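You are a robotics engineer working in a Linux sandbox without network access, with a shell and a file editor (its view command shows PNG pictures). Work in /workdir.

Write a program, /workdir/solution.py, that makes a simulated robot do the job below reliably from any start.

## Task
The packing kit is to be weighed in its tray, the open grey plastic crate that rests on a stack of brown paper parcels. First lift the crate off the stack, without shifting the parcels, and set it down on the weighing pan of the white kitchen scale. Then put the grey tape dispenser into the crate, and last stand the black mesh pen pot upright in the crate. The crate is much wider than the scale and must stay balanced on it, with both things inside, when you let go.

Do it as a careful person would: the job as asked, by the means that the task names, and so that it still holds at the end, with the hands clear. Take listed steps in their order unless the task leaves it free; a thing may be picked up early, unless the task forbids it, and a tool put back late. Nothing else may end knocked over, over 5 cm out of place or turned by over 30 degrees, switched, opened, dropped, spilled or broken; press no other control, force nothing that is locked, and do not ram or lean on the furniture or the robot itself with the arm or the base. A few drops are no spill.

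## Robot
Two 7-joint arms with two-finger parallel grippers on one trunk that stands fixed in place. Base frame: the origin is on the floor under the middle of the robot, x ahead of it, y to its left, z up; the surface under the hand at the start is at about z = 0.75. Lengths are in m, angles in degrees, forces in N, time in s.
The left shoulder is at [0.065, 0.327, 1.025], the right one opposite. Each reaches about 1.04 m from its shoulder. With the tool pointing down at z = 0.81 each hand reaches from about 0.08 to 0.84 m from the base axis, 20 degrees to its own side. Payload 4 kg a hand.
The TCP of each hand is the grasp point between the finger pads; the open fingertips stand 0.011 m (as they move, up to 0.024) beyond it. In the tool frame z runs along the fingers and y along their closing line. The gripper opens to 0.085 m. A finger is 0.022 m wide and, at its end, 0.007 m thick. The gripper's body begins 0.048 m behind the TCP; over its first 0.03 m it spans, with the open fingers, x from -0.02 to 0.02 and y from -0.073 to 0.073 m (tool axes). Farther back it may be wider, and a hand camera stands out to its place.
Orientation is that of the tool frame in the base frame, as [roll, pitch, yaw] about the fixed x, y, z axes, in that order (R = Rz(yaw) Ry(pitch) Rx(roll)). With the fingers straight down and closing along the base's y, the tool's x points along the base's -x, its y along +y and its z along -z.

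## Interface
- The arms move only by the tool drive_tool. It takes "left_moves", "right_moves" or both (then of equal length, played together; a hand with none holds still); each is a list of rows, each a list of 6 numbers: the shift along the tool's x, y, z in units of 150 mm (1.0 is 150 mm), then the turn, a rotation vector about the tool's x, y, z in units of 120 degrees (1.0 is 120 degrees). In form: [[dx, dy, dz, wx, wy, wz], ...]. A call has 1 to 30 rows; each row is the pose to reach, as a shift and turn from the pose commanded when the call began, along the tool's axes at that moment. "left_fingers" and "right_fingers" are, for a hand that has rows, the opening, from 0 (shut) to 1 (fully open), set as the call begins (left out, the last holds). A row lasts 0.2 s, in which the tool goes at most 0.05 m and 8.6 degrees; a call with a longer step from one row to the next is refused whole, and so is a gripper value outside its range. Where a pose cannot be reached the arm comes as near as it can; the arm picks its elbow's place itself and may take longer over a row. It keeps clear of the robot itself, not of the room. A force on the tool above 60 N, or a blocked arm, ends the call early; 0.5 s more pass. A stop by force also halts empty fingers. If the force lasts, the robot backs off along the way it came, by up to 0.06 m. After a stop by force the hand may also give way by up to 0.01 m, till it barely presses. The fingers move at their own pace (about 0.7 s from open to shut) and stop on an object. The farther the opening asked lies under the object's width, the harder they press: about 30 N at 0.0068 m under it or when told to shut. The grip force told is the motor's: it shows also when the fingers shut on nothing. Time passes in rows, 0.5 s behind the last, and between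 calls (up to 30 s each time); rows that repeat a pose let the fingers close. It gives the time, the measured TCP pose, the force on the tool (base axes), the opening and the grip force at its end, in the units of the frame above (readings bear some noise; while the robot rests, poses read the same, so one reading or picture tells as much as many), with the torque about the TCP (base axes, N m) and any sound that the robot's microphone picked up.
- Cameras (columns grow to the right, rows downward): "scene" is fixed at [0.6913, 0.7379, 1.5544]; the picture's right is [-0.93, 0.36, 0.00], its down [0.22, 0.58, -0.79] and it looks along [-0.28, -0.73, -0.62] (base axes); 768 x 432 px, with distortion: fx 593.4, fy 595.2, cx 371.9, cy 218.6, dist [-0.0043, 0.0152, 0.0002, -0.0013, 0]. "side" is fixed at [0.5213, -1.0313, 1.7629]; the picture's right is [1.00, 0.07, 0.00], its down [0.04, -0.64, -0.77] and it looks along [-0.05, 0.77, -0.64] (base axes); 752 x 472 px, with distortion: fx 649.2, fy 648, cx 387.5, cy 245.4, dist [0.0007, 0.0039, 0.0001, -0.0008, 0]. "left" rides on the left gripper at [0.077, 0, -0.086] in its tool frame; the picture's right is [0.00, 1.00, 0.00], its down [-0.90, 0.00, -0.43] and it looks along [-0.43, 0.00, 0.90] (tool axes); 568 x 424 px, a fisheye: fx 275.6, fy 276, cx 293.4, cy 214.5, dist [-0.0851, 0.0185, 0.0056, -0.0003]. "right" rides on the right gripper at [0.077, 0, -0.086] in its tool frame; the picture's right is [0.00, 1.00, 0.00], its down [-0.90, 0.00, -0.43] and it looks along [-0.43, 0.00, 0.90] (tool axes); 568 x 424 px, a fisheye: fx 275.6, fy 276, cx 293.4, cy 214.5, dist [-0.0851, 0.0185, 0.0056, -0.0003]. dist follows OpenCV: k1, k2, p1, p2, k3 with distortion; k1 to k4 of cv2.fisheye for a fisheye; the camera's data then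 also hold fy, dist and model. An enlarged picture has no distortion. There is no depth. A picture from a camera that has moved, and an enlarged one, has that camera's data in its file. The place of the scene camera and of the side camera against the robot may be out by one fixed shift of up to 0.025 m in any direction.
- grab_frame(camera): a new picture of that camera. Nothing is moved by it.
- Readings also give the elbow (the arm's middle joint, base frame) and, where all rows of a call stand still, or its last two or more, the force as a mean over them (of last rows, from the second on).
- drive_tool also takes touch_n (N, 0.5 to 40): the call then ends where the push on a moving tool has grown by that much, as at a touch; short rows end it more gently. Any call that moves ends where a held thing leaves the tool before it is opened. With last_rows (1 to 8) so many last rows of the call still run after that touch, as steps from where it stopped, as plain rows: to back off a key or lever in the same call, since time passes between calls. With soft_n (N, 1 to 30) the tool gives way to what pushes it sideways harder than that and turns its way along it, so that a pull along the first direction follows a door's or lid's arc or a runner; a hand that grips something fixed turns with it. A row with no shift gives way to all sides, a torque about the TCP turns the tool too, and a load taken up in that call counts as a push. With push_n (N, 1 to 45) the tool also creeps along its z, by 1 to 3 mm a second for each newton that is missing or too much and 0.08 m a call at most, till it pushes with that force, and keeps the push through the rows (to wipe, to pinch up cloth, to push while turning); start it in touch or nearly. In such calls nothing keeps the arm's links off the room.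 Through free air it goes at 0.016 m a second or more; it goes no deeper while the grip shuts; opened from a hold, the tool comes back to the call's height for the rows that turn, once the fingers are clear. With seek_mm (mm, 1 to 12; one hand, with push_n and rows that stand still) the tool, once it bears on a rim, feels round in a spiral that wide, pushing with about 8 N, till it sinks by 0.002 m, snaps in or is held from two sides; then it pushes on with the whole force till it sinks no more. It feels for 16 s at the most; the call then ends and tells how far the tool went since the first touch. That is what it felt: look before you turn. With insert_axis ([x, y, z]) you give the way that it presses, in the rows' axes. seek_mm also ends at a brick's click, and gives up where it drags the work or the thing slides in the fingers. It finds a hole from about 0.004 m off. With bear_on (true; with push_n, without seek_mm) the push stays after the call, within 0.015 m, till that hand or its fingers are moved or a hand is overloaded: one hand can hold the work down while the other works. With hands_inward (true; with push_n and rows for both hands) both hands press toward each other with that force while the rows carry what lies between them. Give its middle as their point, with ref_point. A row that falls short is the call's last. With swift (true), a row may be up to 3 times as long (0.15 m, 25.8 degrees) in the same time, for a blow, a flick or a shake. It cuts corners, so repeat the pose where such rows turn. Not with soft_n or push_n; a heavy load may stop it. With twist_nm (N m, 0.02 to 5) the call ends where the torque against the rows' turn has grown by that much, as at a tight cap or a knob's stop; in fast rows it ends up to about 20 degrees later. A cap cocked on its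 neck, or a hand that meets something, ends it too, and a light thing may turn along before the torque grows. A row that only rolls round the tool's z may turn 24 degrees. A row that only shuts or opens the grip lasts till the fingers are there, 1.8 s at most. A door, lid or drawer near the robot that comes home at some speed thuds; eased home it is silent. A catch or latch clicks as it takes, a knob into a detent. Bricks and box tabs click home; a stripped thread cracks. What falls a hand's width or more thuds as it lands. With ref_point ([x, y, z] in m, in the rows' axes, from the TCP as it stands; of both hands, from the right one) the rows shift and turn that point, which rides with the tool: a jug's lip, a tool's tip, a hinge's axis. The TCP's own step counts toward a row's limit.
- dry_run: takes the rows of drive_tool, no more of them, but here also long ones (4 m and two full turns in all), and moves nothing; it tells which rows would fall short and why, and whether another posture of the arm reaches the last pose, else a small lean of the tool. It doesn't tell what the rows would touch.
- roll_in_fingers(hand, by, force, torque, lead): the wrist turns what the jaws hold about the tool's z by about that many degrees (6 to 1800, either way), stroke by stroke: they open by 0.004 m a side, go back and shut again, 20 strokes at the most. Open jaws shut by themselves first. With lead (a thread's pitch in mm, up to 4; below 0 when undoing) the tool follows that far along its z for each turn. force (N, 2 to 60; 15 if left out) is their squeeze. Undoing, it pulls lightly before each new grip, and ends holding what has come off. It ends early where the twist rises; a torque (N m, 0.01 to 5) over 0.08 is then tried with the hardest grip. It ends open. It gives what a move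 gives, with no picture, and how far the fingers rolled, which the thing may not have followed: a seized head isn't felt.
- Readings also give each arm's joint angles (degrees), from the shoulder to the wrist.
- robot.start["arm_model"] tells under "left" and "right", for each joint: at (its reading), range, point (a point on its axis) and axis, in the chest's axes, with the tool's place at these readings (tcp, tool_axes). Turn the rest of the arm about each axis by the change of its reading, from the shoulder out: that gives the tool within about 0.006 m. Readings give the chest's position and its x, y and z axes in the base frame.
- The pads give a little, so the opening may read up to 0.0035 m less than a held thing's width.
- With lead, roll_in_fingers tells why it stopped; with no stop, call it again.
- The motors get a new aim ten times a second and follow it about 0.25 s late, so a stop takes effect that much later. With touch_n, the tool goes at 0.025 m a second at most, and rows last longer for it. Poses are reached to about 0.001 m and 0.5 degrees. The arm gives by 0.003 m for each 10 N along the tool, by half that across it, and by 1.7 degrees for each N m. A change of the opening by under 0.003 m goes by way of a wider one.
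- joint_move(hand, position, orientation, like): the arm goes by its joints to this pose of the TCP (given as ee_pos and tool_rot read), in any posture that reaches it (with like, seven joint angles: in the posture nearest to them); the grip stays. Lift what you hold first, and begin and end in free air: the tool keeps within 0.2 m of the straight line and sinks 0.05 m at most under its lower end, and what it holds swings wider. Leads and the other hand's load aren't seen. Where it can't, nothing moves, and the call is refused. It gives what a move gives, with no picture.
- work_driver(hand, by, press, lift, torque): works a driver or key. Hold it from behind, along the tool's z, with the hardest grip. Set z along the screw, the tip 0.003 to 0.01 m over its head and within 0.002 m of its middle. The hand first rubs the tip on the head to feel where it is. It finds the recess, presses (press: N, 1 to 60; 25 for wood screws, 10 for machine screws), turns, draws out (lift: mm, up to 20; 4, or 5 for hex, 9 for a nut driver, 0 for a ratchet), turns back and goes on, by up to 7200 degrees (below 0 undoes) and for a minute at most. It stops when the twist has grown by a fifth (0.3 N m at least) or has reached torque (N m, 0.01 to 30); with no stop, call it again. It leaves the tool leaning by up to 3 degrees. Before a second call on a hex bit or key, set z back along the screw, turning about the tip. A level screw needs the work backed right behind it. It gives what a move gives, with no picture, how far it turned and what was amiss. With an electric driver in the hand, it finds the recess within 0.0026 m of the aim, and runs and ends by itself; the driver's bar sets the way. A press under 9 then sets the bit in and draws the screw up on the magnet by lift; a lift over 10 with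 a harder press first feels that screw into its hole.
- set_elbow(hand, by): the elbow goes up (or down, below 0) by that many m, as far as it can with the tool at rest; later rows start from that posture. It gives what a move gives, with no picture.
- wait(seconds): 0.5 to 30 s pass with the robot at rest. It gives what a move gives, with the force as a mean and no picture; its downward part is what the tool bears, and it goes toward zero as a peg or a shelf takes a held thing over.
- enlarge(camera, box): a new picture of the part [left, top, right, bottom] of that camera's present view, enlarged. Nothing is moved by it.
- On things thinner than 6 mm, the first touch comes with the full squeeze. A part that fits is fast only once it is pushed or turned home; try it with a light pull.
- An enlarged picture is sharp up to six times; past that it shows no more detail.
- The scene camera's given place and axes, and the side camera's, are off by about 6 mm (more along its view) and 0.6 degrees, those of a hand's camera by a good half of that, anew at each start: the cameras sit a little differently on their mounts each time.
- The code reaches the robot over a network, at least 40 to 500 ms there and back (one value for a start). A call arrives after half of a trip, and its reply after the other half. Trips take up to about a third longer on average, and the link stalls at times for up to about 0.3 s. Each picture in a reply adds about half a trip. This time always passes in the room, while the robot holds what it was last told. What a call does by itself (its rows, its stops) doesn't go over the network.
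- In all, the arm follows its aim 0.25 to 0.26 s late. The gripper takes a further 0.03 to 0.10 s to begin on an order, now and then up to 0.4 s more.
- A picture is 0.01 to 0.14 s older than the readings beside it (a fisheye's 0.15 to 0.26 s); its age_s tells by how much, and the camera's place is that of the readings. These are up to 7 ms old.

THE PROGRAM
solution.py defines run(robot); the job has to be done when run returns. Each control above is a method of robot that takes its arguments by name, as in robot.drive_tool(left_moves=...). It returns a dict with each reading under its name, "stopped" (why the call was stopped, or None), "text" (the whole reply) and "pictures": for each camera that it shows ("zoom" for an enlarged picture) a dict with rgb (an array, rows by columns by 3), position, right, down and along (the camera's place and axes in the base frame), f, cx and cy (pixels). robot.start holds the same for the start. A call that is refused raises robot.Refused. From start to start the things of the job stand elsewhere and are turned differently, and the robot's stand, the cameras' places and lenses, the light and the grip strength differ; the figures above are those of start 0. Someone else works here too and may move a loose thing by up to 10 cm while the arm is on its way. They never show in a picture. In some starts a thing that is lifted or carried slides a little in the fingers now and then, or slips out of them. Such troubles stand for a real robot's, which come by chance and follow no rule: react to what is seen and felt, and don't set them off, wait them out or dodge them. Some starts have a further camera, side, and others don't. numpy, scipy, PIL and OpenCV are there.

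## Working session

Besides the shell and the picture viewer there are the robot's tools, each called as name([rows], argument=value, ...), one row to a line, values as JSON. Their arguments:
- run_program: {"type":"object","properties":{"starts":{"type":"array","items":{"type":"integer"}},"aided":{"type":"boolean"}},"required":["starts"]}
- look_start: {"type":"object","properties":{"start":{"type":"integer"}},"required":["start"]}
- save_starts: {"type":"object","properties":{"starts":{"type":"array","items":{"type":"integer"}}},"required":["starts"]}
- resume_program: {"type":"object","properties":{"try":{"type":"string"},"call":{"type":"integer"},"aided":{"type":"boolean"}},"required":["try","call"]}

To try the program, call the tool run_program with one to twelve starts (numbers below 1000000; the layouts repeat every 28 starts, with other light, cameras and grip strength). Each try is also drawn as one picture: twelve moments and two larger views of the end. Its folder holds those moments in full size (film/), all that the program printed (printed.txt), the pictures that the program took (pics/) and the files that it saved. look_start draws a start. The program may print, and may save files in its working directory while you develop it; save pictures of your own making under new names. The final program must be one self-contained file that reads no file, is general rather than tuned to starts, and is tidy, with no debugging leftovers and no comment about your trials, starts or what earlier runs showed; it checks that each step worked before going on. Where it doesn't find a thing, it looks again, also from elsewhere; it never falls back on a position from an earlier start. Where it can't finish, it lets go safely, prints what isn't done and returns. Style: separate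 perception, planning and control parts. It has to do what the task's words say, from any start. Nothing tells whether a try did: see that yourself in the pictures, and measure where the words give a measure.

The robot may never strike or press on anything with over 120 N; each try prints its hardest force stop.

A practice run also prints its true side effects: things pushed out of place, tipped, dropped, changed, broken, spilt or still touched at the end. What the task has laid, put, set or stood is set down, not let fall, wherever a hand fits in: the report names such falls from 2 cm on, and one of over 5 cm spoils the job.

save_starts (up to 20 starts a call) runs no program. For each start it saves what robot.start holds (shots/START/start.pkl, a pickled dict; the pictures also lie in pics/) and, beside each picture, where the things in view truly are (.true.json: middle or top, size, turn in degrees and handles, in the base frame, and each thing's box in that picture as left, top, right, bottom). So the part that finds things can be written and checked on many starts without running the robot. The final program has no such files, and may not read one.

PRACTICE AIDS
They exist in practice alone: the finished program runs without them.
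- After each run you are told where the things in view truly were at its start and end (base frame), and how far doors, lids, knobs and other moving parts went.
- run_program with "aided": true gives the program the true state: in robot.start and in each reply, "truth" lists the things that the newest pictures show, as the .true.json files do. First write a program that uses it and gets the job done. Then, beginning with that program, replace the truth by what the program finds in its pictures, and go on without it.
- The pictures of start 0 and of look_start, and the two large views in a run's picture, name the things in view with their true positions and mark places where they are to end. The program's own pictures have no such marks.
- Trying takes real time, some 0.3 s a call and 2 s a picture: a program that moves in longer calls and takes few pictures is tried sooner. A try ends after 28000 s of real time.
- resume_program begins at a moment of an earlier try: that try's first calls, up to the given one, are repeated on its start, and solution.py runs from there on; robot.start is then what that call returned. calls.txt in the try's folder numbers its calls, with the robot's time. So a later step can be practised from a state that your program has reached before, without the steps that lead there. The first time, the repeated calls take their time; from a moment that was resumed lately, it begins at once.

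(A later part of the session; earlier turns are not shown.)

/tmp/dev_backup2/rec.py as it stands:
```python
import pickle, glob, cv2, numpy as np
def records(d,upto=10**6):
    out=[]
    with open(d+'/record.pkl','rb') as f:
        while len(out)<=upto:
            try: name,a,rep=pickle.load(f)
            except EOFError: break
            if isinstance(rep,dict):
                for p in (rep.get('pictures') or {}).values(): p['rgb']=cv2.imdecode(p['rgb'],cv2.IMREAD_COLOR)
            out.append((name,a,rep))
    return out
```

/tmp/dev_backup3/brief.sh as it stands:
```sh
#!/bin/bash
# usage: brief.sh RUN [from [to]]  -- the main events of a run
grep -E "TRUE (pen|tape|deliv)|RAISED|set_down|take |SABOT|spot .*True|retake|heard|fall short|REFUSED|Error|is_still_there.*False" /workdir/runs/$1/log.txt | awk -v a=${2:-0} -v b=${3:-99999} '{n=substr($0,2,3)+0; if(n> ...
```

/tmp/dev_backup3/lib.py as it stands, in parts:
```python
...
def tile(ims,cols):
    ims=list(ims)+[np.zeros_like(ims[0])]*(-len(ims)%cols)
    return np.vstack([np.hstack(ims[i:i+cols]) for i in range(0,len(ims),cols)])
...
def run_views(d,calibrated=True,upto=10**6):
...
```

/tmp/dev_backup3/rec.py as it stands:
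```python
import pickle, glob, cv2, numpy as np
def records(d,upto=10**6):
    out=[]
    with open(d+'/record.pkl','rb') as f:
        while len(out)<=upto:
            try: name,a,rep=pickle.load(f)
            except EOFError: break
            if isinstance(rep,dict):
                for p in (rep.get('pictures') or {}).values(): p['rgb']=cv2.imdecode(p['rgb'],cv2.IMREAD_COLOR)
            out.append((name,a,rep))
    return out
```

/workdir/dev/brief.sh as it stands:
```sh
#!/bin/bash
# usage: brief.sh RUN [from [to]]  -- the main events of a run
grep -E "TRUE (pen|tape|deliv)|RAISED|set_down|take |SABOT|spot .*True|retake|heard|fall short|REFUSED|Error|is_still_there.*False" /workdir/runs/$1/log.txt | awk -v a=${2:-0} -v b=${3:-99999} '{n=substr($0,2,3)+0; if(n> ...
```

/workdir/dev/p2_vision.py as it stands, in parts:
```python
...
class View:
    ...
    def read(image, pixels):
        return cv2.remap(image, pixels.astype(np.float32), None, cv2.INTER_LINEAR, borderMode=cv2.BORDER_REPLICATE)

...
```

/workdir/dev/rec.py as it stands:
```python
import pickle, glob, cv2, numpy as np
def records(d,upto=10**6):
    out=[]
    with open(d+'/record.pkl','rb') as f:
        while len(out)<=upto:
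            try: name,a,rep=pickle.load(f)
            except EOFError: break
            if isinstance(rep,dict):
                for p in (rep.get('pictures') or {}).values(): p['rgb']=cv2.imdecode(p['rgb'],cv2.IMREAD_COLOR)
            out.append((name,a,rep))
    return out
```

run_program(starts=[9,25,24,20], aided=true)

```text
start 9: the program ran to its end; ended at 555 s after 389 calls; force stops 0; side effects: pen pot tipped; picture: runs/023_start9/film.png
truly, at the start (base frame, m): delivery crate middle [0.46, 0.3, 0.92], turned -90.0 degrees; kitchen scale pan top [0.508, -0.1, 0.768], turned -90.0 degrees; tape dispenser middle [0.41, -0.52, 0.786], turned -98.0 degrees; crate top [0.46, 0.3, 0.872], turned -90.0 degrees; pen pot middle [0.685, 0.053, 0.799], turned -145.0 degrees; wrapped pack of box blanks middle [0.46, 0.3, 0.832], turned -90.0 degrees; kitchen scale tare button middle [0.404, -0.155, 0.769], slid to -0.0 (shut 0.0, open 0.002); kitchen scale middle [0.49, -0.1, 0.759], turned -90.0 degrees; wrapped pack of box blanks middle [0.46, 0.3, 0.777], turned -90.0 degrees
truly, at the end (base frame, m): delivery crate middle [0.46, 0.3, 0.92], turned -90.0 degrees; kitchen scale pan top [0.508, -0.1, 0.768], turned -90.0 degrees; tape dispenser middle [0.41, -0.52, 0.786], turned -98.0 degrees; crate top [0.46, 0.3, 0.872], turned -90.0 degrees; pen pot middle [0.924, 0.156, 0.79], turned 109.0 degrees; wrapped pack of box blanks middle [0.46, 0.3, 0.832], turned -90.0 degrees
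truly, parts that move: kitchen scale tare button slides from 0 (shut) to 2 (open) mm: -0 at the start, -0 to -0 on the way, -0 at the end; desk fan vanes turns from 0 (shut) to 180 (open) degrees: -0 at the start, -0 to -0 on the way, -0 at the end; desk fan speed dial turns from 0 (shut) to 120 (open) degrees: 0 at the start, 0 to 0 on the way, 0 at the end; top green box blank tuck flap turns from 90 (shut) to 0 (open) degrees: -0.1 at the start, -0.1 to -0.1 on the way, -0.1 at the end; top green box blank left dust flap turns from 90 (shut) to 0 (open) degrees: 0 at the start, 0 to 0 on the way, 0 at the end; top green box blank left back hook flap turns from 90 (shut) to 0 (open) degrees: -0 at the start, -0 to -0 on the way, -0 at the end; green box blank left back hook flap turns from 90 (shut) to 0 (open) degrees: -0 at the start, -0 to -0 on the way, -0 at the end; green box blank left back hook flap turns from 90 (shut) to 0 (open) degrees: -0 at the start, -0 to -0 on the way, -0 at the end
The pot is set aside first.
Setback: the fingers have lost their hold on the pot.
The pot is set aside first.
Setback: the held thing slipped out of the fingers.
The pot is set aside first.
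Setback: there is no way to set the pot aside.
The pot is set aside first.
Setback: there is no way to set the pot aside.
The pot is set aside first.
Setback: there is no way to set the pot aside.
The pot is set aside first.
Setback: there is no way to set the pot aside.
The pot is set aside first.
Setback: there is no way to set the pot aside.
The pot is set aside first.
Setback: there is no way to set the pot aside.
Not done: the crate isn't seen to be set down on the scale's pan; the tape dispenser isn't seen to be set down in the crate; the pen pot isn't seen to be stood upright in the crate.

start 25: the program ran to its end; ended at 460 s after 232 calls; force stops 0; side effects: none; picture: runs/023_start25/film.png
truly, at the start (base frame, m): delivery crate middle [0.46, 0.3, 0.92], turned -90.0 degrees; kitchen scale pan top [0.508, -0.1, 0.768], turned -90.0 degrees; tape dispenser middle [0.389, -0.372, 0.786], turned 78.0 degrees; crate top [0.46, 0.3, 0.872], turned -90.0 degrees; pen pot middle [0.684, 0.115, 0.799], turned 27.0 degrees; wrapped pack of box blanks middle [0.46, 0.3, 0.832], turned -90.0 degrees; kitchen scale tare button middle [0.404, -0.155, 0.769], slid to -0.0 (shut 0.0, open 0.002); kitchen scale middle [0.49, -0.1, 0.759], turned -90.0 degrees; wrapped pack of box blanks middle [0.46, 0.3, 0.777], turned -90.0 degrees; desk fan vanes middle [0.843, -0.09, 1.015], turned to -0.0 degrees (shut 0.0, open 180.0)
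truly, at the end (base frame, m): delivery crate middle [0.555, -0.101, 0.828], turned -81.0 degrees; kitchen scale pan top [0.508, -0.1, 0.768], turned -90.0 degrees; tape dispenser middle [0.513, -0.137, 0.816], turned -45.0 degrees; crate top [0.555, -0.101, 0.78], turned -81.0 degrees; pen pot middle [0.59, -0.023, 0.829], turned -163.0 degrees; wrapped pack of box blanks middle [0.46, 0.3, 0.832], turned -90.0 degrees
truly, parts that move: kitchen scale tare button slides from 0 (shut) to 2 (open) mm: -0 at the start, -0 to -0 on the way, -0 at the end; desk fan vanes turns from 0 (shut) to 180 (open) degrees: -0 at the start, -0 to -0 on the way, -0 at the end; desk fan speed dial turns from 0 (shut) to 120 (open) degrees: 0 at the start, 0 to 0 on the way, 0 at the end; ink pad lid turns from 0 (shut) to 180 (open) degrees: 180 at the start, 180 to 180 on the way, 180 at the end; top green box blank left dust flap turns from 90 (shut) to 0 (open) degrees: 0 at the start, 0 to 0 on the way, 0 at the end; top green box blank tuck flap turns from 90 (shut) to 0 (open) degrees: -0.1 at the start, -0.1 to -0.1 on the way, -0.1 at the end; top green box blank left back hook flap turns from 90 (shut) to 0 (open) degrees: -0 at the start, -0 to -0 on the way, -0 at the end; green box blank tuck flap turns from 90 (shut) to 0 (open) degrees: 0 at the start, 0 to 0 on the way, 0 at the end
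The dispenser is set aside first.
The pot is set aside first.
Setback: the held thing slipped out of the fingers.
Setback: a finger met something on its way to the pot.
Setback: a finger met something on its way to the pot.
Done: the kit stands in its crate on the scale.

start 24: the program ran to its end; ended at 368 s after 159 calls; force stops 0; side effects: none; picture: runs/023_start24/film.png
truly, at the start (base frame, m): delivery crate middle [0.41, 0.3, 0.92], turned -90.0 degrees; kitchen scale pan top [0.458, -0.1, 0.768], turned -90.0 degrees; tape dispenser middle [0.343, -0.343, 0.786], turned 16.0 degrees; crate top [0.41, 0.3, 0.872], turned -90.0 degrees; pen pot middle [0.613, 0.153, 0.799], turned -1.0 degrees; wrapped pack of box blanks middle [0.41, 0.3, 0.832], turned -90.0 degrees; kitchen scale middle [0.44, -0.1, 0.759], turned -90.0 degrees; kitchen scale tare button middle [0.354, -0.155, 0.769], slid to -0.0 (shut 0.0, open 0.002); desk fan vanes middle [0.793, -0.09, 1.015], turned to -0.0 degrees (shut 0.0, open 180.0); wrapped pack of box blanks middle [0.41, 0.3, 0.777], turned -90.0 degrees; desk fan speed dial middle [0.765, -0.09, 0.797], turned to 0.0 degrees (shut 0.0, open 120.0); order card middle [0.55, -0.35, 0.75], turned -88.0 degrees; top green box blank tuck flap middle [0.598, 0.363, 0.758], turned to -0.1 degrees (shut 90.0, open 0.0)
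truly, at the end (base frame, m): delivery crate middle [0.511, -0.1, 0.828], turned -80.0 degrees; kitchen scale pan top [0.458, -0.1, 0.768], turned -90.0 degrees; tape dispenser middle [0.485, -0.134, 0.816], turned 15.0 degrees; crate top [0.511, -0.1, 0.78], turned -80.0 degrees; pen pot middle [0.459, -0.032, 0.829], turned 44.0 degrees; ink pad middle [0.549, -0.505, 0.757], turned -90.0 degrees; wrapped pack of box blanks middle [0.41, 0.3, 0.832], turned -90.0 degrees; marker pen middle [0.58, -0.62, 0.759], turned -2.0 degrees; sponge middle [0.58, -0.72, 0.766]
truly, parts that move: kitchen scale tare button slides from 0 (shut) to 2 (open) mm: -0 at the start, -0 to -0 on the way, -0 at the end; desk fan vanes turns from 0 (shut) to 180 (open) degrees: -0 at the start, -0 to -0 on the way, -0 at the end; desk fan speed dial turns from 0 (shut) to 120 (open) degrees: 0 at the start, 0 to 0 on the way, 0 at the end; top green box blank tuck flap turns from 90 (shut) to 0 (open) degrees: -0.1 at the start, -0.1 to -0.1 on the way, -0.1 at the end; green box blank tuck flap turns from 90 (shut) to 0 (open) degrees: 0 at the start, 0 to 0 on the way, 0 at the end; green box blank tuck flap turns from 90 (shut) to 0 (open) degrees: -0 at the start, -0 to -0 on the way, -0 at the end; top green box blank left dust flap turns from 90 (shut) to 0 (open) degrees: 0 at the start, 0 to 0 on the way, 0 at the end; top green box blank lid turns from 90 (shut) to 0 (open) degrees: 0 at the start, 0 to 0 on the way, 0 at the end
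The dispenser is set aside first.
The pot is set aside first.
Setback: the pot isn't seen where it was.
Done: the kit stands in its crate on the scale.

start 20: the program ran to its end; ended at 290 s after 113 calls; force stops 0; side effects: none; picture: runs/023_start20/film.png
truly, at the start (base frame, m): delivery crate middle [0.41, 0.3, 0.92], turned -90.0 degrees; kitchen scale pan top [0.458, -0.1, 0.768], turned -90.0 degrees; tape dispenser middle [0.342, -0.379, 0.786], turned -175.0 degrees; crate top [0.41, 0.3, 0.872], turned -90.0 degrees; pen pot middle [0.654, -0.107, 0.799], turned -150.0 degrees; wrapped pack of box blanks middle [0.41, 0.3, 0.832], turned -90.0 degrees; kitchen scale tare button middle [0.354, -0.155, 0.769], slid to -0.0 (shut 0.0, open 0.002); kitchen scale middle [0.44, -0.1, 0.759], turned -90.0 degrees; wrapped pack of box blanks middle [0.41, 0.3, 0.777], turned -90.0 degrees; desk fan vanes middle [0.793, -0.09, 1.015], turned to -0.0 degrees (shut 0.0, open 180.0); order card middle [0.55, -0.35, 0.75], turned -88.0 degrees; rubber stamp middle [0.7, -0.32, 0.789], turned -90.0 degrees; top green box blank tuck flap middle [0.598, 0.363, 0.758], turned to -0.1 degrees (shut 90.0, open 0.0); green box blank tuck flap middle [0.595, 0.369, 0.754], turned to 0.0 degrees (shut 90.0, open 0.0)
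truly, at the end (base frame, m): delivery crate middle [0.513, -0.102, 0.828], turned -80.0 degrees; kitchen scale pan top [0.458, -0.1, 0.768], turned -90.0 degrees; tape dispenser middle [0.49, -0.137, 0.816], turned -180.0 degrees; crate top [0.513, -0.102, 0.78], turned -80.0 degrees; pen pot middle [0.462, -0.041, 0.829], turned -175.0 degrees; wrapped pack of box blanks middle [0.41, 0.3, 0.832], turned -90.0 degrees; ink pad middle [0.549, -0.505, 0.757], turned -90.0 degrees; marker pen middle [0.58, -0.62, 0.759], turned -2.0 degrees; sponge middle [0.58, -0.72, 0.766]
truly, parts that move: kitchen scale tare button slides from 0 (shut) to 2 (open) mm: -0 at the start, -0 to -0 on the way, -0 at the end; desk fan vanes turns from 0 (shut) to 180 (open) degrees: -0 at the start, -0 to -0 on the way, -0 at the end; top green box blank tuck flap turns from 90 (shut) to 0 (open) degrees: -0.1 at the start, -0.1 to -0.1 on the way, -0.1 at the end; green box blank tuck flap turns from 90 (shut) to 0 (open) degrees: 0 at the start, 0 to 0 on the way, 0 at the end; desk fan speed dial turns from 0 (shut) to 120 (open) degrees: 0 at the start, 0 to 0 on the way, 0 at the end; green box blank tuck flap turns from 90 (shut) to 0 (open) degrees: 0 at the start, 0 to 0 on the way, 0 at the end; green box blank tuck flap turns from 90 (shut) to 0 (open) degrees: -0 at the start, -0 to -0 on the way, -0 at the end; top green box blank left dust flap turns from 90 (shut) to 0 (open) degrees: 0 at the start, 0 to 0 on the way, 0 at the end
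The pot is set aside first.
Done: the kit stands in its crate on the scale.
```

```bash
cd /workdir/dev; ./brief.sh 023_start9 | head -50; echo; ./brief.sh 023_start25 | head -70; echo; ./brief.sh 023_start24 | head -40
```

```text
[ 0 0.0] TRUE delivery crate [0.46, 0.3, 0.92] -90.0 0
[ 0 0.0] TRUE tape dispenser [0.41, -0.52, 0.786] -98.0 0
[ 0 0.0] TRUE pen pot [0.685, 0.053, 0.799] -145.0 0
[ 0 0.0] spot crate -> True 2.8s
[ 0 0.0] spot scale -> True 1.3s
[ 6 13.9] spot stack -> True 
[ 6 13.9] spot fan -> True 1.4s
[ 6 13.9] spot dispenser -> True 15.5s
[ 6 13.9] spot pot -> True 8.5s
[ 12 53.1] take pot
[ 19 72.0] set_down (0.820,0.150,0.750 y-30.0 t0.0)
[ 20 75.0] bring_thing RAISED Slip('the fingers have lost their hold on the pot')
[ 26 83.9] TRUE pen pot [0.689, 0.006, 0.799] -128.0 0
[ 35 83.9] spot pot -> True 1.8s
[ 39 89.8] take pot
[ 46 109.7] set_down (0.805,0.120,0.750 y-30.0 t0.0)
[ 48 118.2] bring_thing RAISED Slip('the held thing slipped out of the fingers')
[ 54 127.0] TRUE pen pot [0.924, 0.156, 0.79] 109.0 90
[ 63 127.0] spot pot -> True 2.7s
[127 186.6] set_aside RAISED Stuck('there is no way to set the pot aside')

[ 0 0.0] TRUE delivery crate [0.46, 0.3, 0.92] -90.0 0
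[ 0 0.0] TRUE tape dispenser [0.389, -0.372, 0.786] 78.0 0
[ 0 0.0] TRUE pen pot [0.684, 0.115, 0.799] 27.0 0
[ 0 0.0] spot crate -> True 2.8s
[ 0 0.0] spot scale -> True 1.3s
[ 6 14.8] spot stack -> True 
[ 6 14.8] spot fan -> True 1.5s
[ 6 14.8] spot dispenser -> True 15.2s
[ 6 14.8] spot pot -> True 8.0s
[ 12 53.1] take dispenser
[ 18 67.9] set_down (0.400,-0.390,0.750 y0.0 t0.0)
[ 27 86.6] TRUE tape dispenser [0.399, -0.392, 0.786] 0.0 0
[ 33 100.5] take pot
[ 40 122.2] set_down (0.850,0.120,0.750 y60.0 t0.0)
[ 48 139.7] TRUE pen pot [0.852, 0.125, 0.799] 87.0 0
[ 49 139.7] take crate
[ 58 162.6] set_down (0.560,-0.098,0.768 y9.0 t0.0)
[ 60 165.1] TRUE delivery crate [0.459, 0.303, 0.939] -90.0 3
[ 62 169.3] TRUE delivery crate [0.508, 0.1, 0.949] -86.0 2
[ 64 172.8] TRUE delivery crate [0.559, -0.1, 0.949] -81.0 1
[ 78 203.3] TRUE delivery crate [0.555, -0.101, 0.828] -81.0 0
[ 82 207.7] take dispenser
[ 88 224.4] set_down (0.515,-0.136,0.780 y-45.0 t0.0)
[ 99 255.8] TRUE tape dispenser [0.513, -0.137, 0.816] -45.0 0
[102 266.2] take pot
[109 283.6] set_down (0.541,-0.010,0.780 y90.0 t0.0)
[111 289.5] ! stopped in row 11 (left hand): the held thing left the tool; e ['heard: thud']
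[111 289.5] bring_thing RAISED Slip('the held thing slipped out of the fingers')
[117 299.7] TRUE pen pot [0.668, 0.187, 0.79] 30.0 90
[126 299.7] spot pot -> True 4.3s
[163 327.8] take pot
[179 354.9] grip RAISED Setback('a finger met something on its way to the pot')
[180 354.9] take pot
[194 370.9] grip RAISED Setback('a finger met something on its way to the pot')
[195 370.9] take pot
[209 387.7] set_down (0.588,-0.018,0.780 y-30.0 t0.0)
[220 423.7] TRUE pen pot [0.59, -0.023, 0.829] -163.0 0

[ 0 0.0] TRUE delivery crate [0.41, 0.3, 0.92] -90.0 0
[ 0 0.0] TRUE tape dispenser [0.343, -0.343, 0.786] 16.0 0
[ 0 0.0] TRUE pen pot [0.613, 0.153, 0.799] -1.0 0
[ 0 0.0] spot crate -> True 2.7s
[ 0 0.0] spot scale -> True 1.2s
[ 6 13.7] spot stack -> True 
[ 6 13.7] spot fan -> True 1.5s
[ 6 13.7] spot dispenser -> True 16.6s
[ 11 52.7] spot pot -> True 1.7s
[ 18 68.3] take dispenser
[ 24 85.0] set_down (0.370,-0.480,0.750 y15.0 t0.0)
[ 33 101.8] TRUE tape dispenser [0.369, -0.48, 0.786] 15.0 0
[ 39 114.1] take pot
[ 46 134.8] set_down (0.745,0.105,0.750 y60.0 t0.0)
[ 54 151.7] TRUE pen pot [0.748, 0.106, 0.799] 71.0 0
[ 55 151.7] take crate
[ 64 173.1] set_down (0.513,-0.098,0.768 y10.0 t0.0)
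[ 66 175.5] TRUE delivery crate [0.41, 0.301, 0.949] -90.0 0
[ 68 179.3] TRUE delivery crate [0.461, 0.1, 0.951] -85.0 0
[ 70 182.6] TRUE delivery crate [0.512, -0.099, 0.951] -81.0 0
[ 86 214.6] TRUE delivery crate [0.511, -0.1, 0.828] -81.0 0
[ 90 218.6] take dispenser
[ 97 238.2] set_down (0.488,-0.133,0.780 y15.0 t0.0)
[111 271.4] TRUE delivery crate [0.511, -0.1, 0.828] -80.0 0
[111 271.4] TRUE tape dispenser [0.485, -0.134, 0.816] 15.0 0
[114 282.2] take pot
[121 298.9] set_down (0.455,-0.033,0.780 y30.0 t0.0)
[130 326.2] TRUE pen pot [0.459, -0.032, 0.829] 44.0 0
[139 343.5] confirm <view right 139> pot RAISED Setback("the pot isn't seen where it was")
[151 348.6] spot pot -> True 2.6s
```

View /workdir/runs/023_start9/film.png

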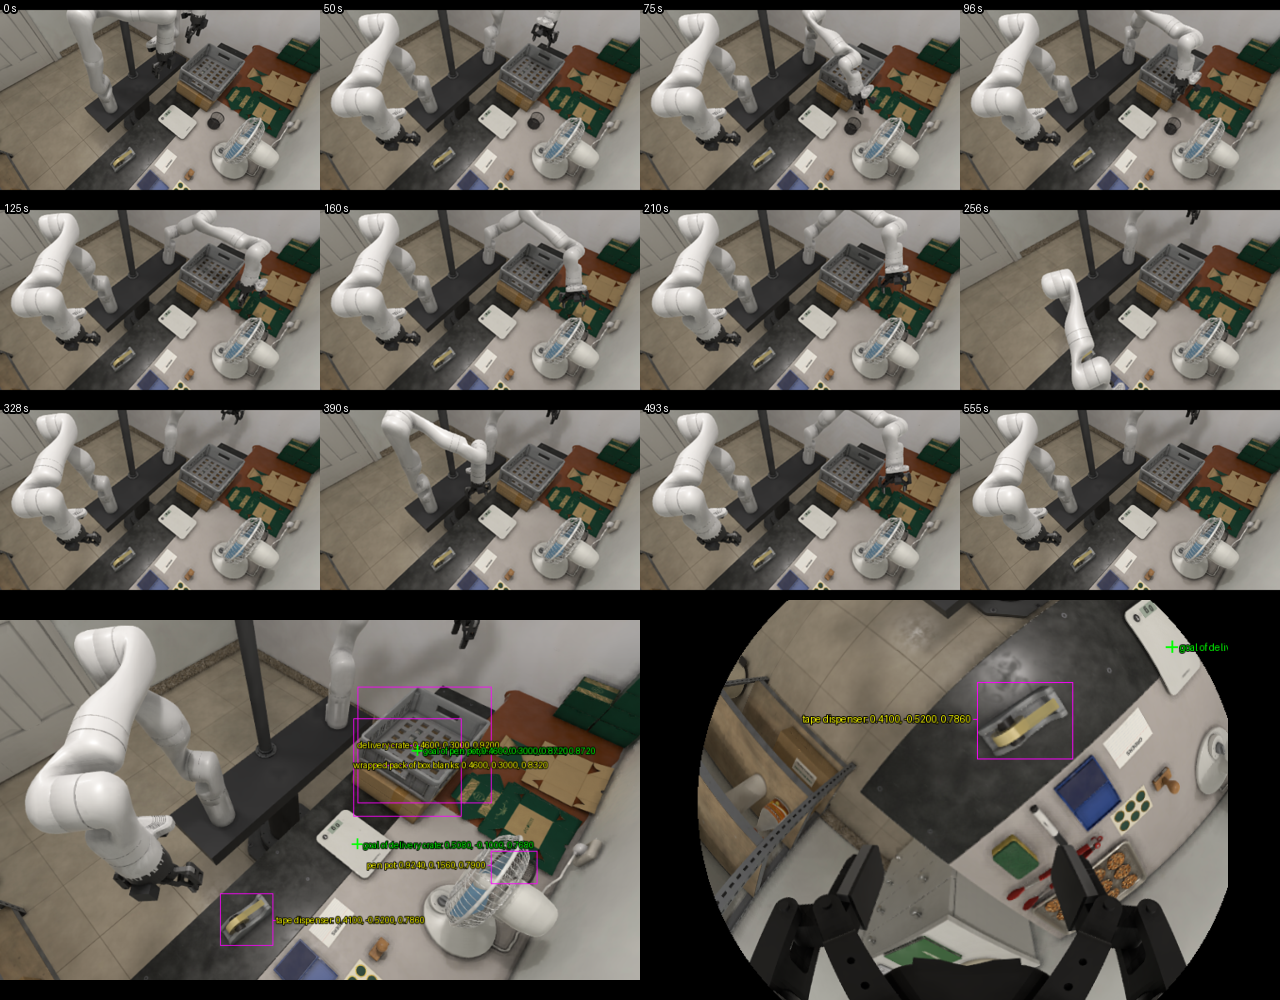

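```bash
cd /workdir/dev; cat calls.py; python3 calls.py 023_start9 12 22 left | cut -c1-220; python3 calls.py 023_start9 43 50 left | cut -c1-220; sed -n '/^\[ 54/,/^\[127/p' ../runs/023_start9/log.txt | cut -c1-170 | head -60
```

```text
import sys
exec(open('/workdir/dev/rec.py').read())
R=records('/workdir/runs/'+sys.argv[1]); hands=sys.argv[4:] or ('left','right')
for n in range(int(sys.argv[2]),min(len(R),int(sys.argv[3])+1)):
    name,a,r=R[n]
    if isinstance(r,dict) and 'left_ee_pos' in r:
        print(n,name,[(k,len(v) if isinstance(v,list) else v) for k,v in a.items()],(r['stopped'] or '')[:40])
        for h in hands: print('    ',h[0],r[h+'_ee_pos'],r[h+'_tool_rot'],'F',r[h+'_contact_force'],'T',r[h+'_ft_torque'],r[h+'_width'])
13 drive_tool [('left_moves', 5), ('left_fingers', 0.47058823529411764)] 
     l [0.6109, 0.0755, 1.0948] [-166.2, -6.0, -90.4] F [0.0, 0.2, -0.2] T [0.01, -0.02, 0.02] 0.0402
14 drive_tool [('left_moves', 22)] 
     l [0.648, 0.0139, 0.91] [179.9, -29.7, 0.3] F [0.7, 0.3, 0.9] T [-0.04, 0.01, 0.0] 0.0402
16 drive_tool [('left_moves', 3)] 
     l [0.6443, 0.0136, 0.9091] [179.8, -30.4, 0.3] F [-0.4, 0.0, -0.3] T [-0.01, 0.0, 0.01] 0.0402
17 drive_tool [('left_moves', 17), ('touch_n', 5.0)] 
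     l [0.6806, 0.0158, 0.844] [-179.7, -30.0, 0.6] F [0.8, -1.0, -0.5] T [0.0, 0.02, -0.01] 0.0402
19 drive_tool [('left_moves', 5), ('left_fingers', 0.0)] 
     l [0.6807, 0.0153, 0.8442] [-179.8, -30.0, 0.7] F [-0.3, -0.9, 0.2] T [-0.09, 0.0, -0.01] 0.0077
20 drive_tool [('left_moves', 12)] 
     l [0.6808, 0.0153, 0.9791] [-179.7, -30.0, 0.6] F [0.5, 0.5, -0.2] T [0.03, -0.01, 0.01] 0.0
21 drive_tool [('left_moves', 5), ('left_fingers', 0.23529411764705882)] 
     l [0.6808, 0.0153, 0.979] [-179.7, -30.0, 0.6] F [0.4, 0.8, -0.3] T [0.0, 0.0, -0.02] 0.02
22 drive_tool [('left_moves', 9)] 
     l [0.6438, 0.0149, 1.0442] [-179.7, -30.0, 0.6] F [-0.8, 0.0, -0.5] T [-0.01, -0.01, 0.01] 0.02
43 drive_tool [('left_moves', 4)] 
     l [0.6355, 0.0149, 0.9091] [180.0, -30.2, 33.1] F [0.0, 0.8, 0.7] T [-0.03, -0.01, 0.0] 0.04
44 drive_tool [('left_moves', 17), ('touch_n', 5.0)] 
     l [0.6654, 0.0339, 0.8442] [-179.9, -30.1, 33.2] F [-0.4, -0.6, -0.3] T [-0.02, 0.0, -0.01] 0.04
46 drive_tool [('left_moves', 5), ('left_fingers', 0.0)] 
     l [0.6653, 0.0339, 0.8443] [-179.8, -30.1, 33.6] F [0.0, 0.2, 0.5] T [0.04, 0.06, 0.02] 0.0075
47 drive_tool [('left_moves', 11)] 
     l [0.7148, 0.0803, 0.9046] [-179.9, -28.6, 21.1] F [-0.3, -0.1, -1.2] T [0.03, 0.02, -0.01] 0.0075
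48 drive_tool [('left_moves', 11), ('touch_n', 5.0)] stopped in row 7 (left hand): the held t
     l [0.8033, 0.1562, 0.9044] [-179.7, -30.1, 0.2] F [0.4, -0.1, -0.1] T [-0.02, 0.01, -0.03] 0.0
49 drive_tool [('left_moves', 5), ('left_fingers', 0.23529411764705882)] 
     l [0.803, 0.1564, 0.9032] [-179.7, -30.0, 0.2] F [-0.1, 0.4, -0.8] T [-0.03, 0.0, 0.0] 0.0198
50 drive_tool [('left_moves', 9)] 
     l [0.7658, 0.1568, 0.9677] [-179.7, -30.0, 0.2] F [0.1, 0.7, -0.2] T [-0.01, -0.01, -0.02] 0.0198
[ 54  127.0]       TRUE pen pot [0.924, 0.156, 0.79] 109.0 90
[ 63  127.0]  spot pot -> True 2.7s
[ 63  127.0] look_at 
[ 63  127.0]  rest right
[ 65  134.5]  look left
[ 75  134.5] move_crate 
[ 75  134.5]  plan_berth  -> (0.5630,-0.0997,0.7680 y10.0 t0.0) 
[ 75  134.5]  is_in_the_way dispenser (0.5630,-0.0997,0.7680 y10.0 t0.0) -> False 
[ 75  134.5]  is_in_the_way pot (0.5630,-0.0997,0.7680 y10.0 t0.0) -> True 
[ 75  134.5]  set_aside pot (0.5630,-0.0997,0.7680 y10.0 t0.0)
[ 75  134.5]   look_at 
[ 75  134.5]    rest right
[ 77  139.6]    look left
[ 87  139.6]   transfer pot
[ 87  139.6]   transfer pot-girth
[ 87  139.6]   transfer pot-girth
[ 87  139.6]   transfer pot
[ 87  139.6]   look_at 
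[ 87  139.6]    rest right
[ 89  151.2]    look left
[ 99  151.2]   transfer pot
[ 99  151.2]   transfer pot-girth
[ 99  151.2]   transfer pot-girth
[ 99  151.2]   transfer pot
[ 99  151.2]   look_at 
[ 99  151.2]    rest left
[103  170.3]    look right
[113  170.3]   transfer pot
[113  170.3]   transfer pot-girth
[113  170.3]   transfer pot-girth
[113  170.3]   transfer pot
[113  170.3]   look_at 
[113  170.3]    rest right
[117  186.6]    look left
[127  186.6]   transfer pot
```

```bash
cd /workdir/dev; python3 calls.py 023_start25 106 113 left | cut -c1-220;  sed -n '/^\[117/,/^\[221/p' ../runs/023_start25/log.txt | cut -c1-170 | head -70; python3 calls.py 023_start25 160 212 | grep -v enlarge| cut -c1-220
```

```text
106 drive_tool [('left_moves', 3)] 
     l [0.7862, 0.1194, 0.8994] [179.6, -44.9, -29.2] F [-0.4, 0.7, 0.2] T [0.0, -0.01, 0.0] 0.04
107 drive_tool [('left_moves', 18), ('touch_n', 5.0)] 
     l [0.8324, 0.0929, 0.8465] [-179.8, -45.0, -29.7] F [0.8, -0.1, -1.0] T [0.02, -0.01, 0.0] 0.04
109 drive_tool [('left_moves', 5), ('left_fingers', 0.0)] 
     l [0.8324, 0.0929, 0.8467] [-179.9, -45.0, -29.6] F [-0.1, -0.1, -0.4] T [0.0, 0.02, -0.01] 0.0092
110 drive_tool [('left_moves', 11)] 
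     l [0.7891, 0.104, 0.9696] [-179.9, -45.0, -29.6] F [0.1, -0.4, -1.2] T [-0.01, -0.01, 0.0] 0.0092
111 drive_tool [('left_moves', 11)] stopped in row 11 (left hand): the held 
     l [0.6745, 0.0415, 1.0128] [179.4, -43.7, -17.5] F [0.2, 1.1, -0.1] T [0.01, -0.01, -0.01] 0.0001
112 drive_tool [('left_moves', 5), ('left_fingers', 0.2364705882352941)] 
     l [0.6748, 0.0416, 1.0119] [179.4, -43.7, -17.5] F [-0.1, -0.1, 0.2] T [-0.02, 0.03, 0.0] 0.0198
113 drive_tool [('left_moves', 9)] 
     l [0.6265, 0.0585, 1.0659] [179.4, -43.7, -17.5] F [0.0, 1.5, -0.9] T [0.01, 0.02, 0.0] 0.0198
[117  299.7]       TRUE pen pot [0.668, 0.187, 0.79] 30.0 90
[126  299.7]  spot pot -> True 4.3s
[126  299.7] look_at 
[126  299.7]  rest right
[128  311.1]  look left
[138  311.1] look_at 
[138  311.1]  rest right
[140  319.3]  look left
[150  319.3] look_at 
[150  319.3]  rest right
[152  327.8]  look left
[162  327.8] pack pot
[162  327.8]  transfer pot
[162  327.8]   rest right
[163  327.8]   take pot
[166  345.5]    look left
[176  345.5]     is_still_there <view left 176> pot -> True 
[176  345.5]    confirm <view left 176> pot -> None 
[176  345.5]    grip pot
[178  352.9]     ! stopped in row 10 (left hand): the force on the tool changed by as much as was asked; the  []
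[179  354.9]    grip  RAISED Setback('a finger met something on its way to the pot')
[179  354.9]   take  RAISED Setback('a finger met something on its way to the pot')
[179  354.9]  transfer  RAISED Setback('a finger met something on its way to the pot')
[179  354.9] pack  RAISED Setback('a finger met something on its way to the pot')
[179  354.9] pack pot
[179  354.9]  transfer pot
[179  354.9]   rest right
[180  354.9]   take pot
[181  361.2]    look left
[191  361.2]     is_still_there <view left 191> pot -> True 
[191  361.2]    confirm <view left 191> pot -> None 
[191  361.2]    grip pot
[193  369.0]     ! stopped in row 12 (left hand): the force on the tool changed by as much as was asked; the  []
[194  370.9]    grip  RAISED Setback('a finger met something on its way to the pot')
[194  370.9]   take  RAISED Setback('a finger met something on its way to the pot')
[194  370.9]  transfer  RAISED Setback('a finger met something on its way to the pot')
[194  370.9] pack  RAISED Setback('a finger met something on its way to the pot')
[194  370.9] pack pot
[194  370.9]  transfer pot
[194  370.9]   rest right
[195  370.9]   take pot
[196  376.8]    look left
[206  376.8]     is_still_there <view left 206> pot -> True 
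[206  376.8]    confirm <view left 206> pot -> None 
[206  376.8]    grip pot
[209  387.7]   set_down (0.5880,-0.0185,0.7800 y-30.0 t0.0)
[209  387.7]    bring_thing (0.5880,-0.0185,0.7800 y-30.0 t0.0)
[214  410.0]    lower (0.5880,-0.0185,0.7800 y-30.0 t0.0)
[216  418.1]     ! stopped in row 6 (left hand): the force on the tool changed by as much as was asked; the c []
[217  419.3]     weigh  -> -0.2800 
[217  419.3]    let_go 
[219  423.7]   look left
[220  423.7]       TRUE pen pot [0.59, -0.023, 0.829] -163.0 0
[220  423.7]    track <view left 220> pot -> <pot (0.5925,-0.0237,0.7800 y-28.7 t0.0) 0.81/0.40> 
[220  423.7]    recognise <view left 220> pot (0.5880,-0.0185,0.7800 y-30.0 t0.0) 0.1300 -> <pot (0.5925,-0.0237,0.7800 y-28.6 t0.0) 0.80/0.40> 
[220  423.7]   confirm <view left 220> pot -> None 
[220  423.7] inspect 
[220  423.7]  rest left
[222  431.8]   change_posture left
[223  439.9]  look_at right
[226  447.2]   look right
[227  447.2]   track <view right 227> scale -> <scale (0.4884,-0.0996,0.7500 y-0.0 t0.0) 0.98/0.39> 
[227  447.2]   recognise <view right 227> scale (0.4885,-0.0998,0.7500 y-0.2 t0.0) 0.1300 -> None 
[227  447.2]  confirm <view right 227> scale -> None 
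[227  447.2]  look_at right
[229  451.7]   look right
[230  451.7]   track <view right 230> crate -> <crate (0.5549,-0.1000,0.7680 y8.7 t0.0) 0.79/0.33> 
[230  451.7]   recognise <view right 230> crate (0.5549,-0.0995,0.7680 y8.8 t0.0) 0.1300 -> <crate (0.5549,-0.1000,0.7680 y8.7 t0.0) 0.79/0.33> 
[230  451.7]  confirm <view right 230> crate -> None 1.1s
[230  451.7]   track <view right 230> dispenser -> <dispenser (0.5129,-0.1370,0.7800 y-46.2 t0.0) 0.63/0.51> 
164 drive_tool [('left_moves', 5), ('left_fingers', 0.47058823529411764)] 
     l [0.606, 0.1952, 0.9884] [169.4, -10.6, 31.1] F [0.0, 0.2, 0.3] T [-0.02, 0.01, -0.02] 0.0404
     r [0.3569, -0.5993, 1.1282] [179.9, 0.2, 134.9] F [0.6, -0.2, 0.5] T [0.01, 0.0, 0.0] 0.0775
165 drive_tool [('left_moves', 28)] 
     l [0.6653, 0.2973, 0.8489] [159.3, -43.0, -46.3] F [0.0, 0.2, -0.2] T [0.03, -0.02, 0.02] 0.0404
     r [0.3569, -0.5994, 1.1282] [179.9, 0.2, 134.9] F [0.4, 0.4, -0.4] T [0.01, 0.03, 0.04] 0.0775
166 drive_tool [('left_moves', 3)] 
     l [0.6658, 0.3007, 0.8337] [159.4, -42.9, -46.3] F [-0.6, 0.1, -0.6] T [0.01, -0.01, 0.01] 0.0404
     r [0.3569, -0.5993, 1.1282] [179.9, 0.2, 134.9] F [0.8, -0.9, 0.9] T [0.0, 0.01, -0.01] 0.0775
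177 drive_tool [('left_moves', 3)] 
     l [0.6636, 0.3003, 0.835] [159.3, -43.4, -46.7] F [-0.3, -0.2, 0.1] T [0.02, -0.04, 0.02] 0.0404
     r [0.357, -0.5993, 1.1282] [179.9, 0.2, 134.9] F [0.6, 0.3, -1.0] T [-0.01, 0.01, 0.02] 0.0775
178 drive_tool [('left_moves', 18), ('touch_n', 5.0)] stopped in row 10 (left hand): the force
     l [0.6702, 0.2731, 0.8095] [158.8, -43.1, -46.6] F [0.9, -0.7, 0.8] T [0.02, 0.11, 0.03] 0.0404
     r [0.3569, -0.5994, 1.1282] [179.9, 0.2, 134.9] F [0.2, -0.1, 0.3] T [-0.02, 0.02, 0.0] 0.0775
179 drive_tool [('left_moves', 6)] 
     l [0.6653, 0.2996, 0.8342] [159.5, -43.0, -46.5] F [0.7, -0.2, 0.8] T [-0.04, 0.01, 0.01] 0.0404
     r [0.3569, -0.5993, 1.1282] [179.9, 0.2, 134.9] F [1.2, -0.3, 0.2] T [-0.03, 0.01, -0.01] 0.0775
181 drive_tool [('left_moves', 16)] 
     l [0.6641, 0.2986, 0.8347] [159.5, -43.0, -46.5] F [0.3, -0.9, 0.5] T [0.0, -0.01, 0.0] 0.0404
     r [0.357, -0.5993, 1.1282] [179.9, 0.2, 134.9] F [0.8, -0.1, -0.8] T [-0.02, 0.0, -0.01] 0.0775
192 drive_tool [('left_moves', 3)] 
     l [0.665, 0.2993, 0.8347] [158.8, -43.0, -46.0] F [0.4, 0.4, 0.1] T [0.0, -0.05, 0.01] 0.0404
     r [0.357, -0.5993, 1.1282] [179.9, 0.2, 134.9] F [-0.5, -0.2, -0.7] T [-0.01, 0.01, -0.01] 0.0775
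193 drive_tool [('left_moves', 17), ('touch_n', 5.0)] stopped in row 12 (left hand): the force
     l [0.6735, 0.2663, 0.8026] [158.3, -42.8, -46.1] F [0.5, -0.2, 0.1] T [0.03, 0.11, -0.06] 0.0401
     r [0.3569, -0.5994, 1.1282] [179.9, 0.2, 134.9] F [0.0, 0.2, 0.5] T [0.01, -0.01, 0.01] 0.0775
194 drive_tool [('left_moves', 6)] 
     l [0.6641, 0.3011, 0.8349] [160.1, -43.5, -46.9] F [-0.2, -0.3, 0.3] T [0.0, 0.02, 0.02] 0.0404
     r [0.3569, -0.5993, 1.1282] [179.9, 0.2, 134.9] F [-0.4, -0.7, 0.1] T [-0.01, 0.0, -0.01] 0.0775
196 drive_tool [('left_moves', 16)] 
     l [0.6642, 0.2991, 0.8353] [159.4, -42.9, -46.4] F [-0.6, 0.1, -0.3] T [0.01, 0.0, -0.03] 0.0404
     r [0.3569, -0.5993, 1.1282] [179.9, 0.2, 134.9] F [-0.4, 1.1, -0.3] T [0.0, -0.04, -0.02] 0.0775
207 drive_tool [('left_moves', 3)] 
     l [0.6638, 0.2995, 0.8341] [159.3, -43.4, -46.4] F [-0.8, -0.4, 0.1] T [0.03, 0.01, 0.03] 0.0404
     r [0.357, -0.5993, 1.1282] [179.9, 0.2, 134.9] F [0.2, -0.4, -0.2] T [0.01, -0.06, -0.01] 0.0775
208 drive_tool [('left_moves', 17), ('touch_n', 5.0)] 
     l [0.6785, 0.2459, 0.7838] [159.3, -42.9, -46.4] F [0.4, -0.1, 0.3] T [0.01, -0.03, 0.04] 0.0404
     r [0.357, -0.5993, 1.1282] [179.9, 0.2, 134.9] F [0.7, -0.2, 1.0] T [0.03, 0.03, 0.02] 0.0775
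209 drive_tool [('left_moves', 5), ('left_fingers', 0.0)] 
     l [0.6787, 0.2459, 0.7839] [159.3, -42.9, -46.4] F [0.5, 0.2, 0.4] T [0.05, 0.01, 0.0] 0.0094
     r [0.357, -0.5993, 1.1282] [179.9, 0.2, 134.9] F [0.2, 0.8, 0.6] T [0.01, -0.01, 0.04] 0.0775
210 drive_tool [('left_moves', 11)] 
     l [0.6788, 0.2478, 0.9102] [159.4, -42.8, -46.5] F [-1.0, 0.2, -0.7] T [0.08, 0.03, -0.02] 0.0094
     r [0.357, -0.5993, 1.1282] [179.9, 0.2, 134.9] F [0.3, -0.3, 0.4] T [0.02, -0.02, 0.01] 0.0775
211 drive_tool [('left_moves', 11), ('touch_n', 5.0)] 
     l [0.6711, 0.2244, 0.9951] [172.7, -44.8, -61.7] F [0.8, 0.3, -1.6] T [0.05, -0.01, -0.01] 0.0089
     r [0.357, -0.5993, 1.1282] [179.9, 0.2, 134.9] F [-0.2, 0.6, -0.9] T [0.01, -0.01, 0.0] 0.0775
212 drive_tool [('left_moves', 11), ('touch_n', 5.0)] 
     l [0.6359, 0.1229, 0.9927] [-143.5, -18.6, -118.4] F [-0.1, 0.1, -1.0] T [0.05, -0.04, 0.0] 0.0089
     r [0.3569, -0.5993, 1.1282] [179.9, 0.2, 134.9] F [-0.3, -0.1, -0.3] T [0.02, 0.01, 0.04] 0.0775
```

```bash
cd /workdir/dev; python3 - <<'E'
exec(open('rec.py').read())
R=records('/workdir/runs/023_start25')
for n in (177,178,192,193,207,208):
    name,a,r=R[n]; print(n,r['time_s'],r['left_joint angles'],r['left_elbow'],r['stopped'])
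print(R[178][2]['text'])
E
cat > t_a.py <<'E'
exec(open('/workdir/dev/lib.py').read())
V=run_views('023_start25'); 
ims=[cv2.resize(v.picture['rgb'][...,::-1],None,fx=1.3,fy=1.3) for v in V if v.call in (153,167,182,197)]
print([v.call for v in V])
cv2.imwrite('/tmp/a.png',tile(ims,2))
E
python3 t_a.py
```

```text
177 350.3 [-28.3, 57.7, -17.4, 76.5, -39.3, 57.7, 98.1] [0.3695, 0.5028, 1.2517] None
178 352.9 [-25.8, 60.4, -18.0, 76.4, -39.9, 54.3, 98.1] [0.3894, 0.4941, 1.2333] stopped in row 10 (left hand): the force on the tool changed by as much as was asked; the commanded pose now lies on the row's line, as far along as the tool got
192 366.0 [-28.6, 58.0, -18.3, 76.1, -38.2, 57.4, 96.5] [0.3706, 0.5038, 1.2477] None
193 369.0 [-25.0, 61.3, -18.1, 75.8, -39.9, 53.8, 97.4] [0.3915, 0.4927, 1.2303] stopped in row 12 (left hand): the force on the tool changed by as much as was asked; the commanded pose now lies on the row's line, as far along as the tool got
207 381.4 [-29.1, 57.9, -19.0, 76.9, -38.2, 56.5, 97.3] [0.3666, 0.5085, 1.2508] None
208 385.6 [-23.5, 63.0, -19.2, 76.7, -40.7, 49.6, 98.2] [0.3997, 0.4831, 1.2172] None
time_s: 352.9
left_ee_pos: [0.6702, 0.2731, 0.8095]
left_tool_rot: [158.8, -43.1, -46.6]
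left_contact_force: [0.9, -0.7, 0.8]
left_ft_torque: [0.02, 0.11, 0.03]
left_width: 0.0404
left_grip_force: 0.1
left_joint angles: [-25.8, 60.4, -18.0, 76.4, -39.9, 54.3, 98.1]
left_elbow: [0.3894, 0.4941, 1.2333]
right_ee_pos: [0.3569, -0.5994, 1.1282]
right_tool_rot: [179.9, 0.2, 134.9]
right_contact_force: [0.2, -0.1, 0.3]
right_ft_torque: [-0.02, 0.02, 0.0]
right_width: 0.0775
right_grip_force: 0.1
right_joint angles: [-72.0, 15.6, -40.8, 77.1, 10.1, 90.8, 167.3]
right_elbow: [0.0853, -0.4342, 1.4321]
left joints allow a turn about the tool's z of: [140.0, -290.0]
chest position: [0.0, -0.0001, 1.0247]
chest axes: [[1.0, 0.0, 0.0], [0.0, 1.0, 0.0], [0.0, 0.0, 1.0]]
stopped in row 10 (left hand): the force on the tool changed by as much as was asked; the commanded pose now lies on the row's line, as far along as the tool got
[0, 0, 3, 6, 11, 14, 17, 27, 32, 36, 39, 48, 53, 54, 57, 60, 62, 64, 78, 81, 84, 87, 99, 105, 108, 117, 129, 141, 153, 167, 182, 197, 220, 227, 230]
```

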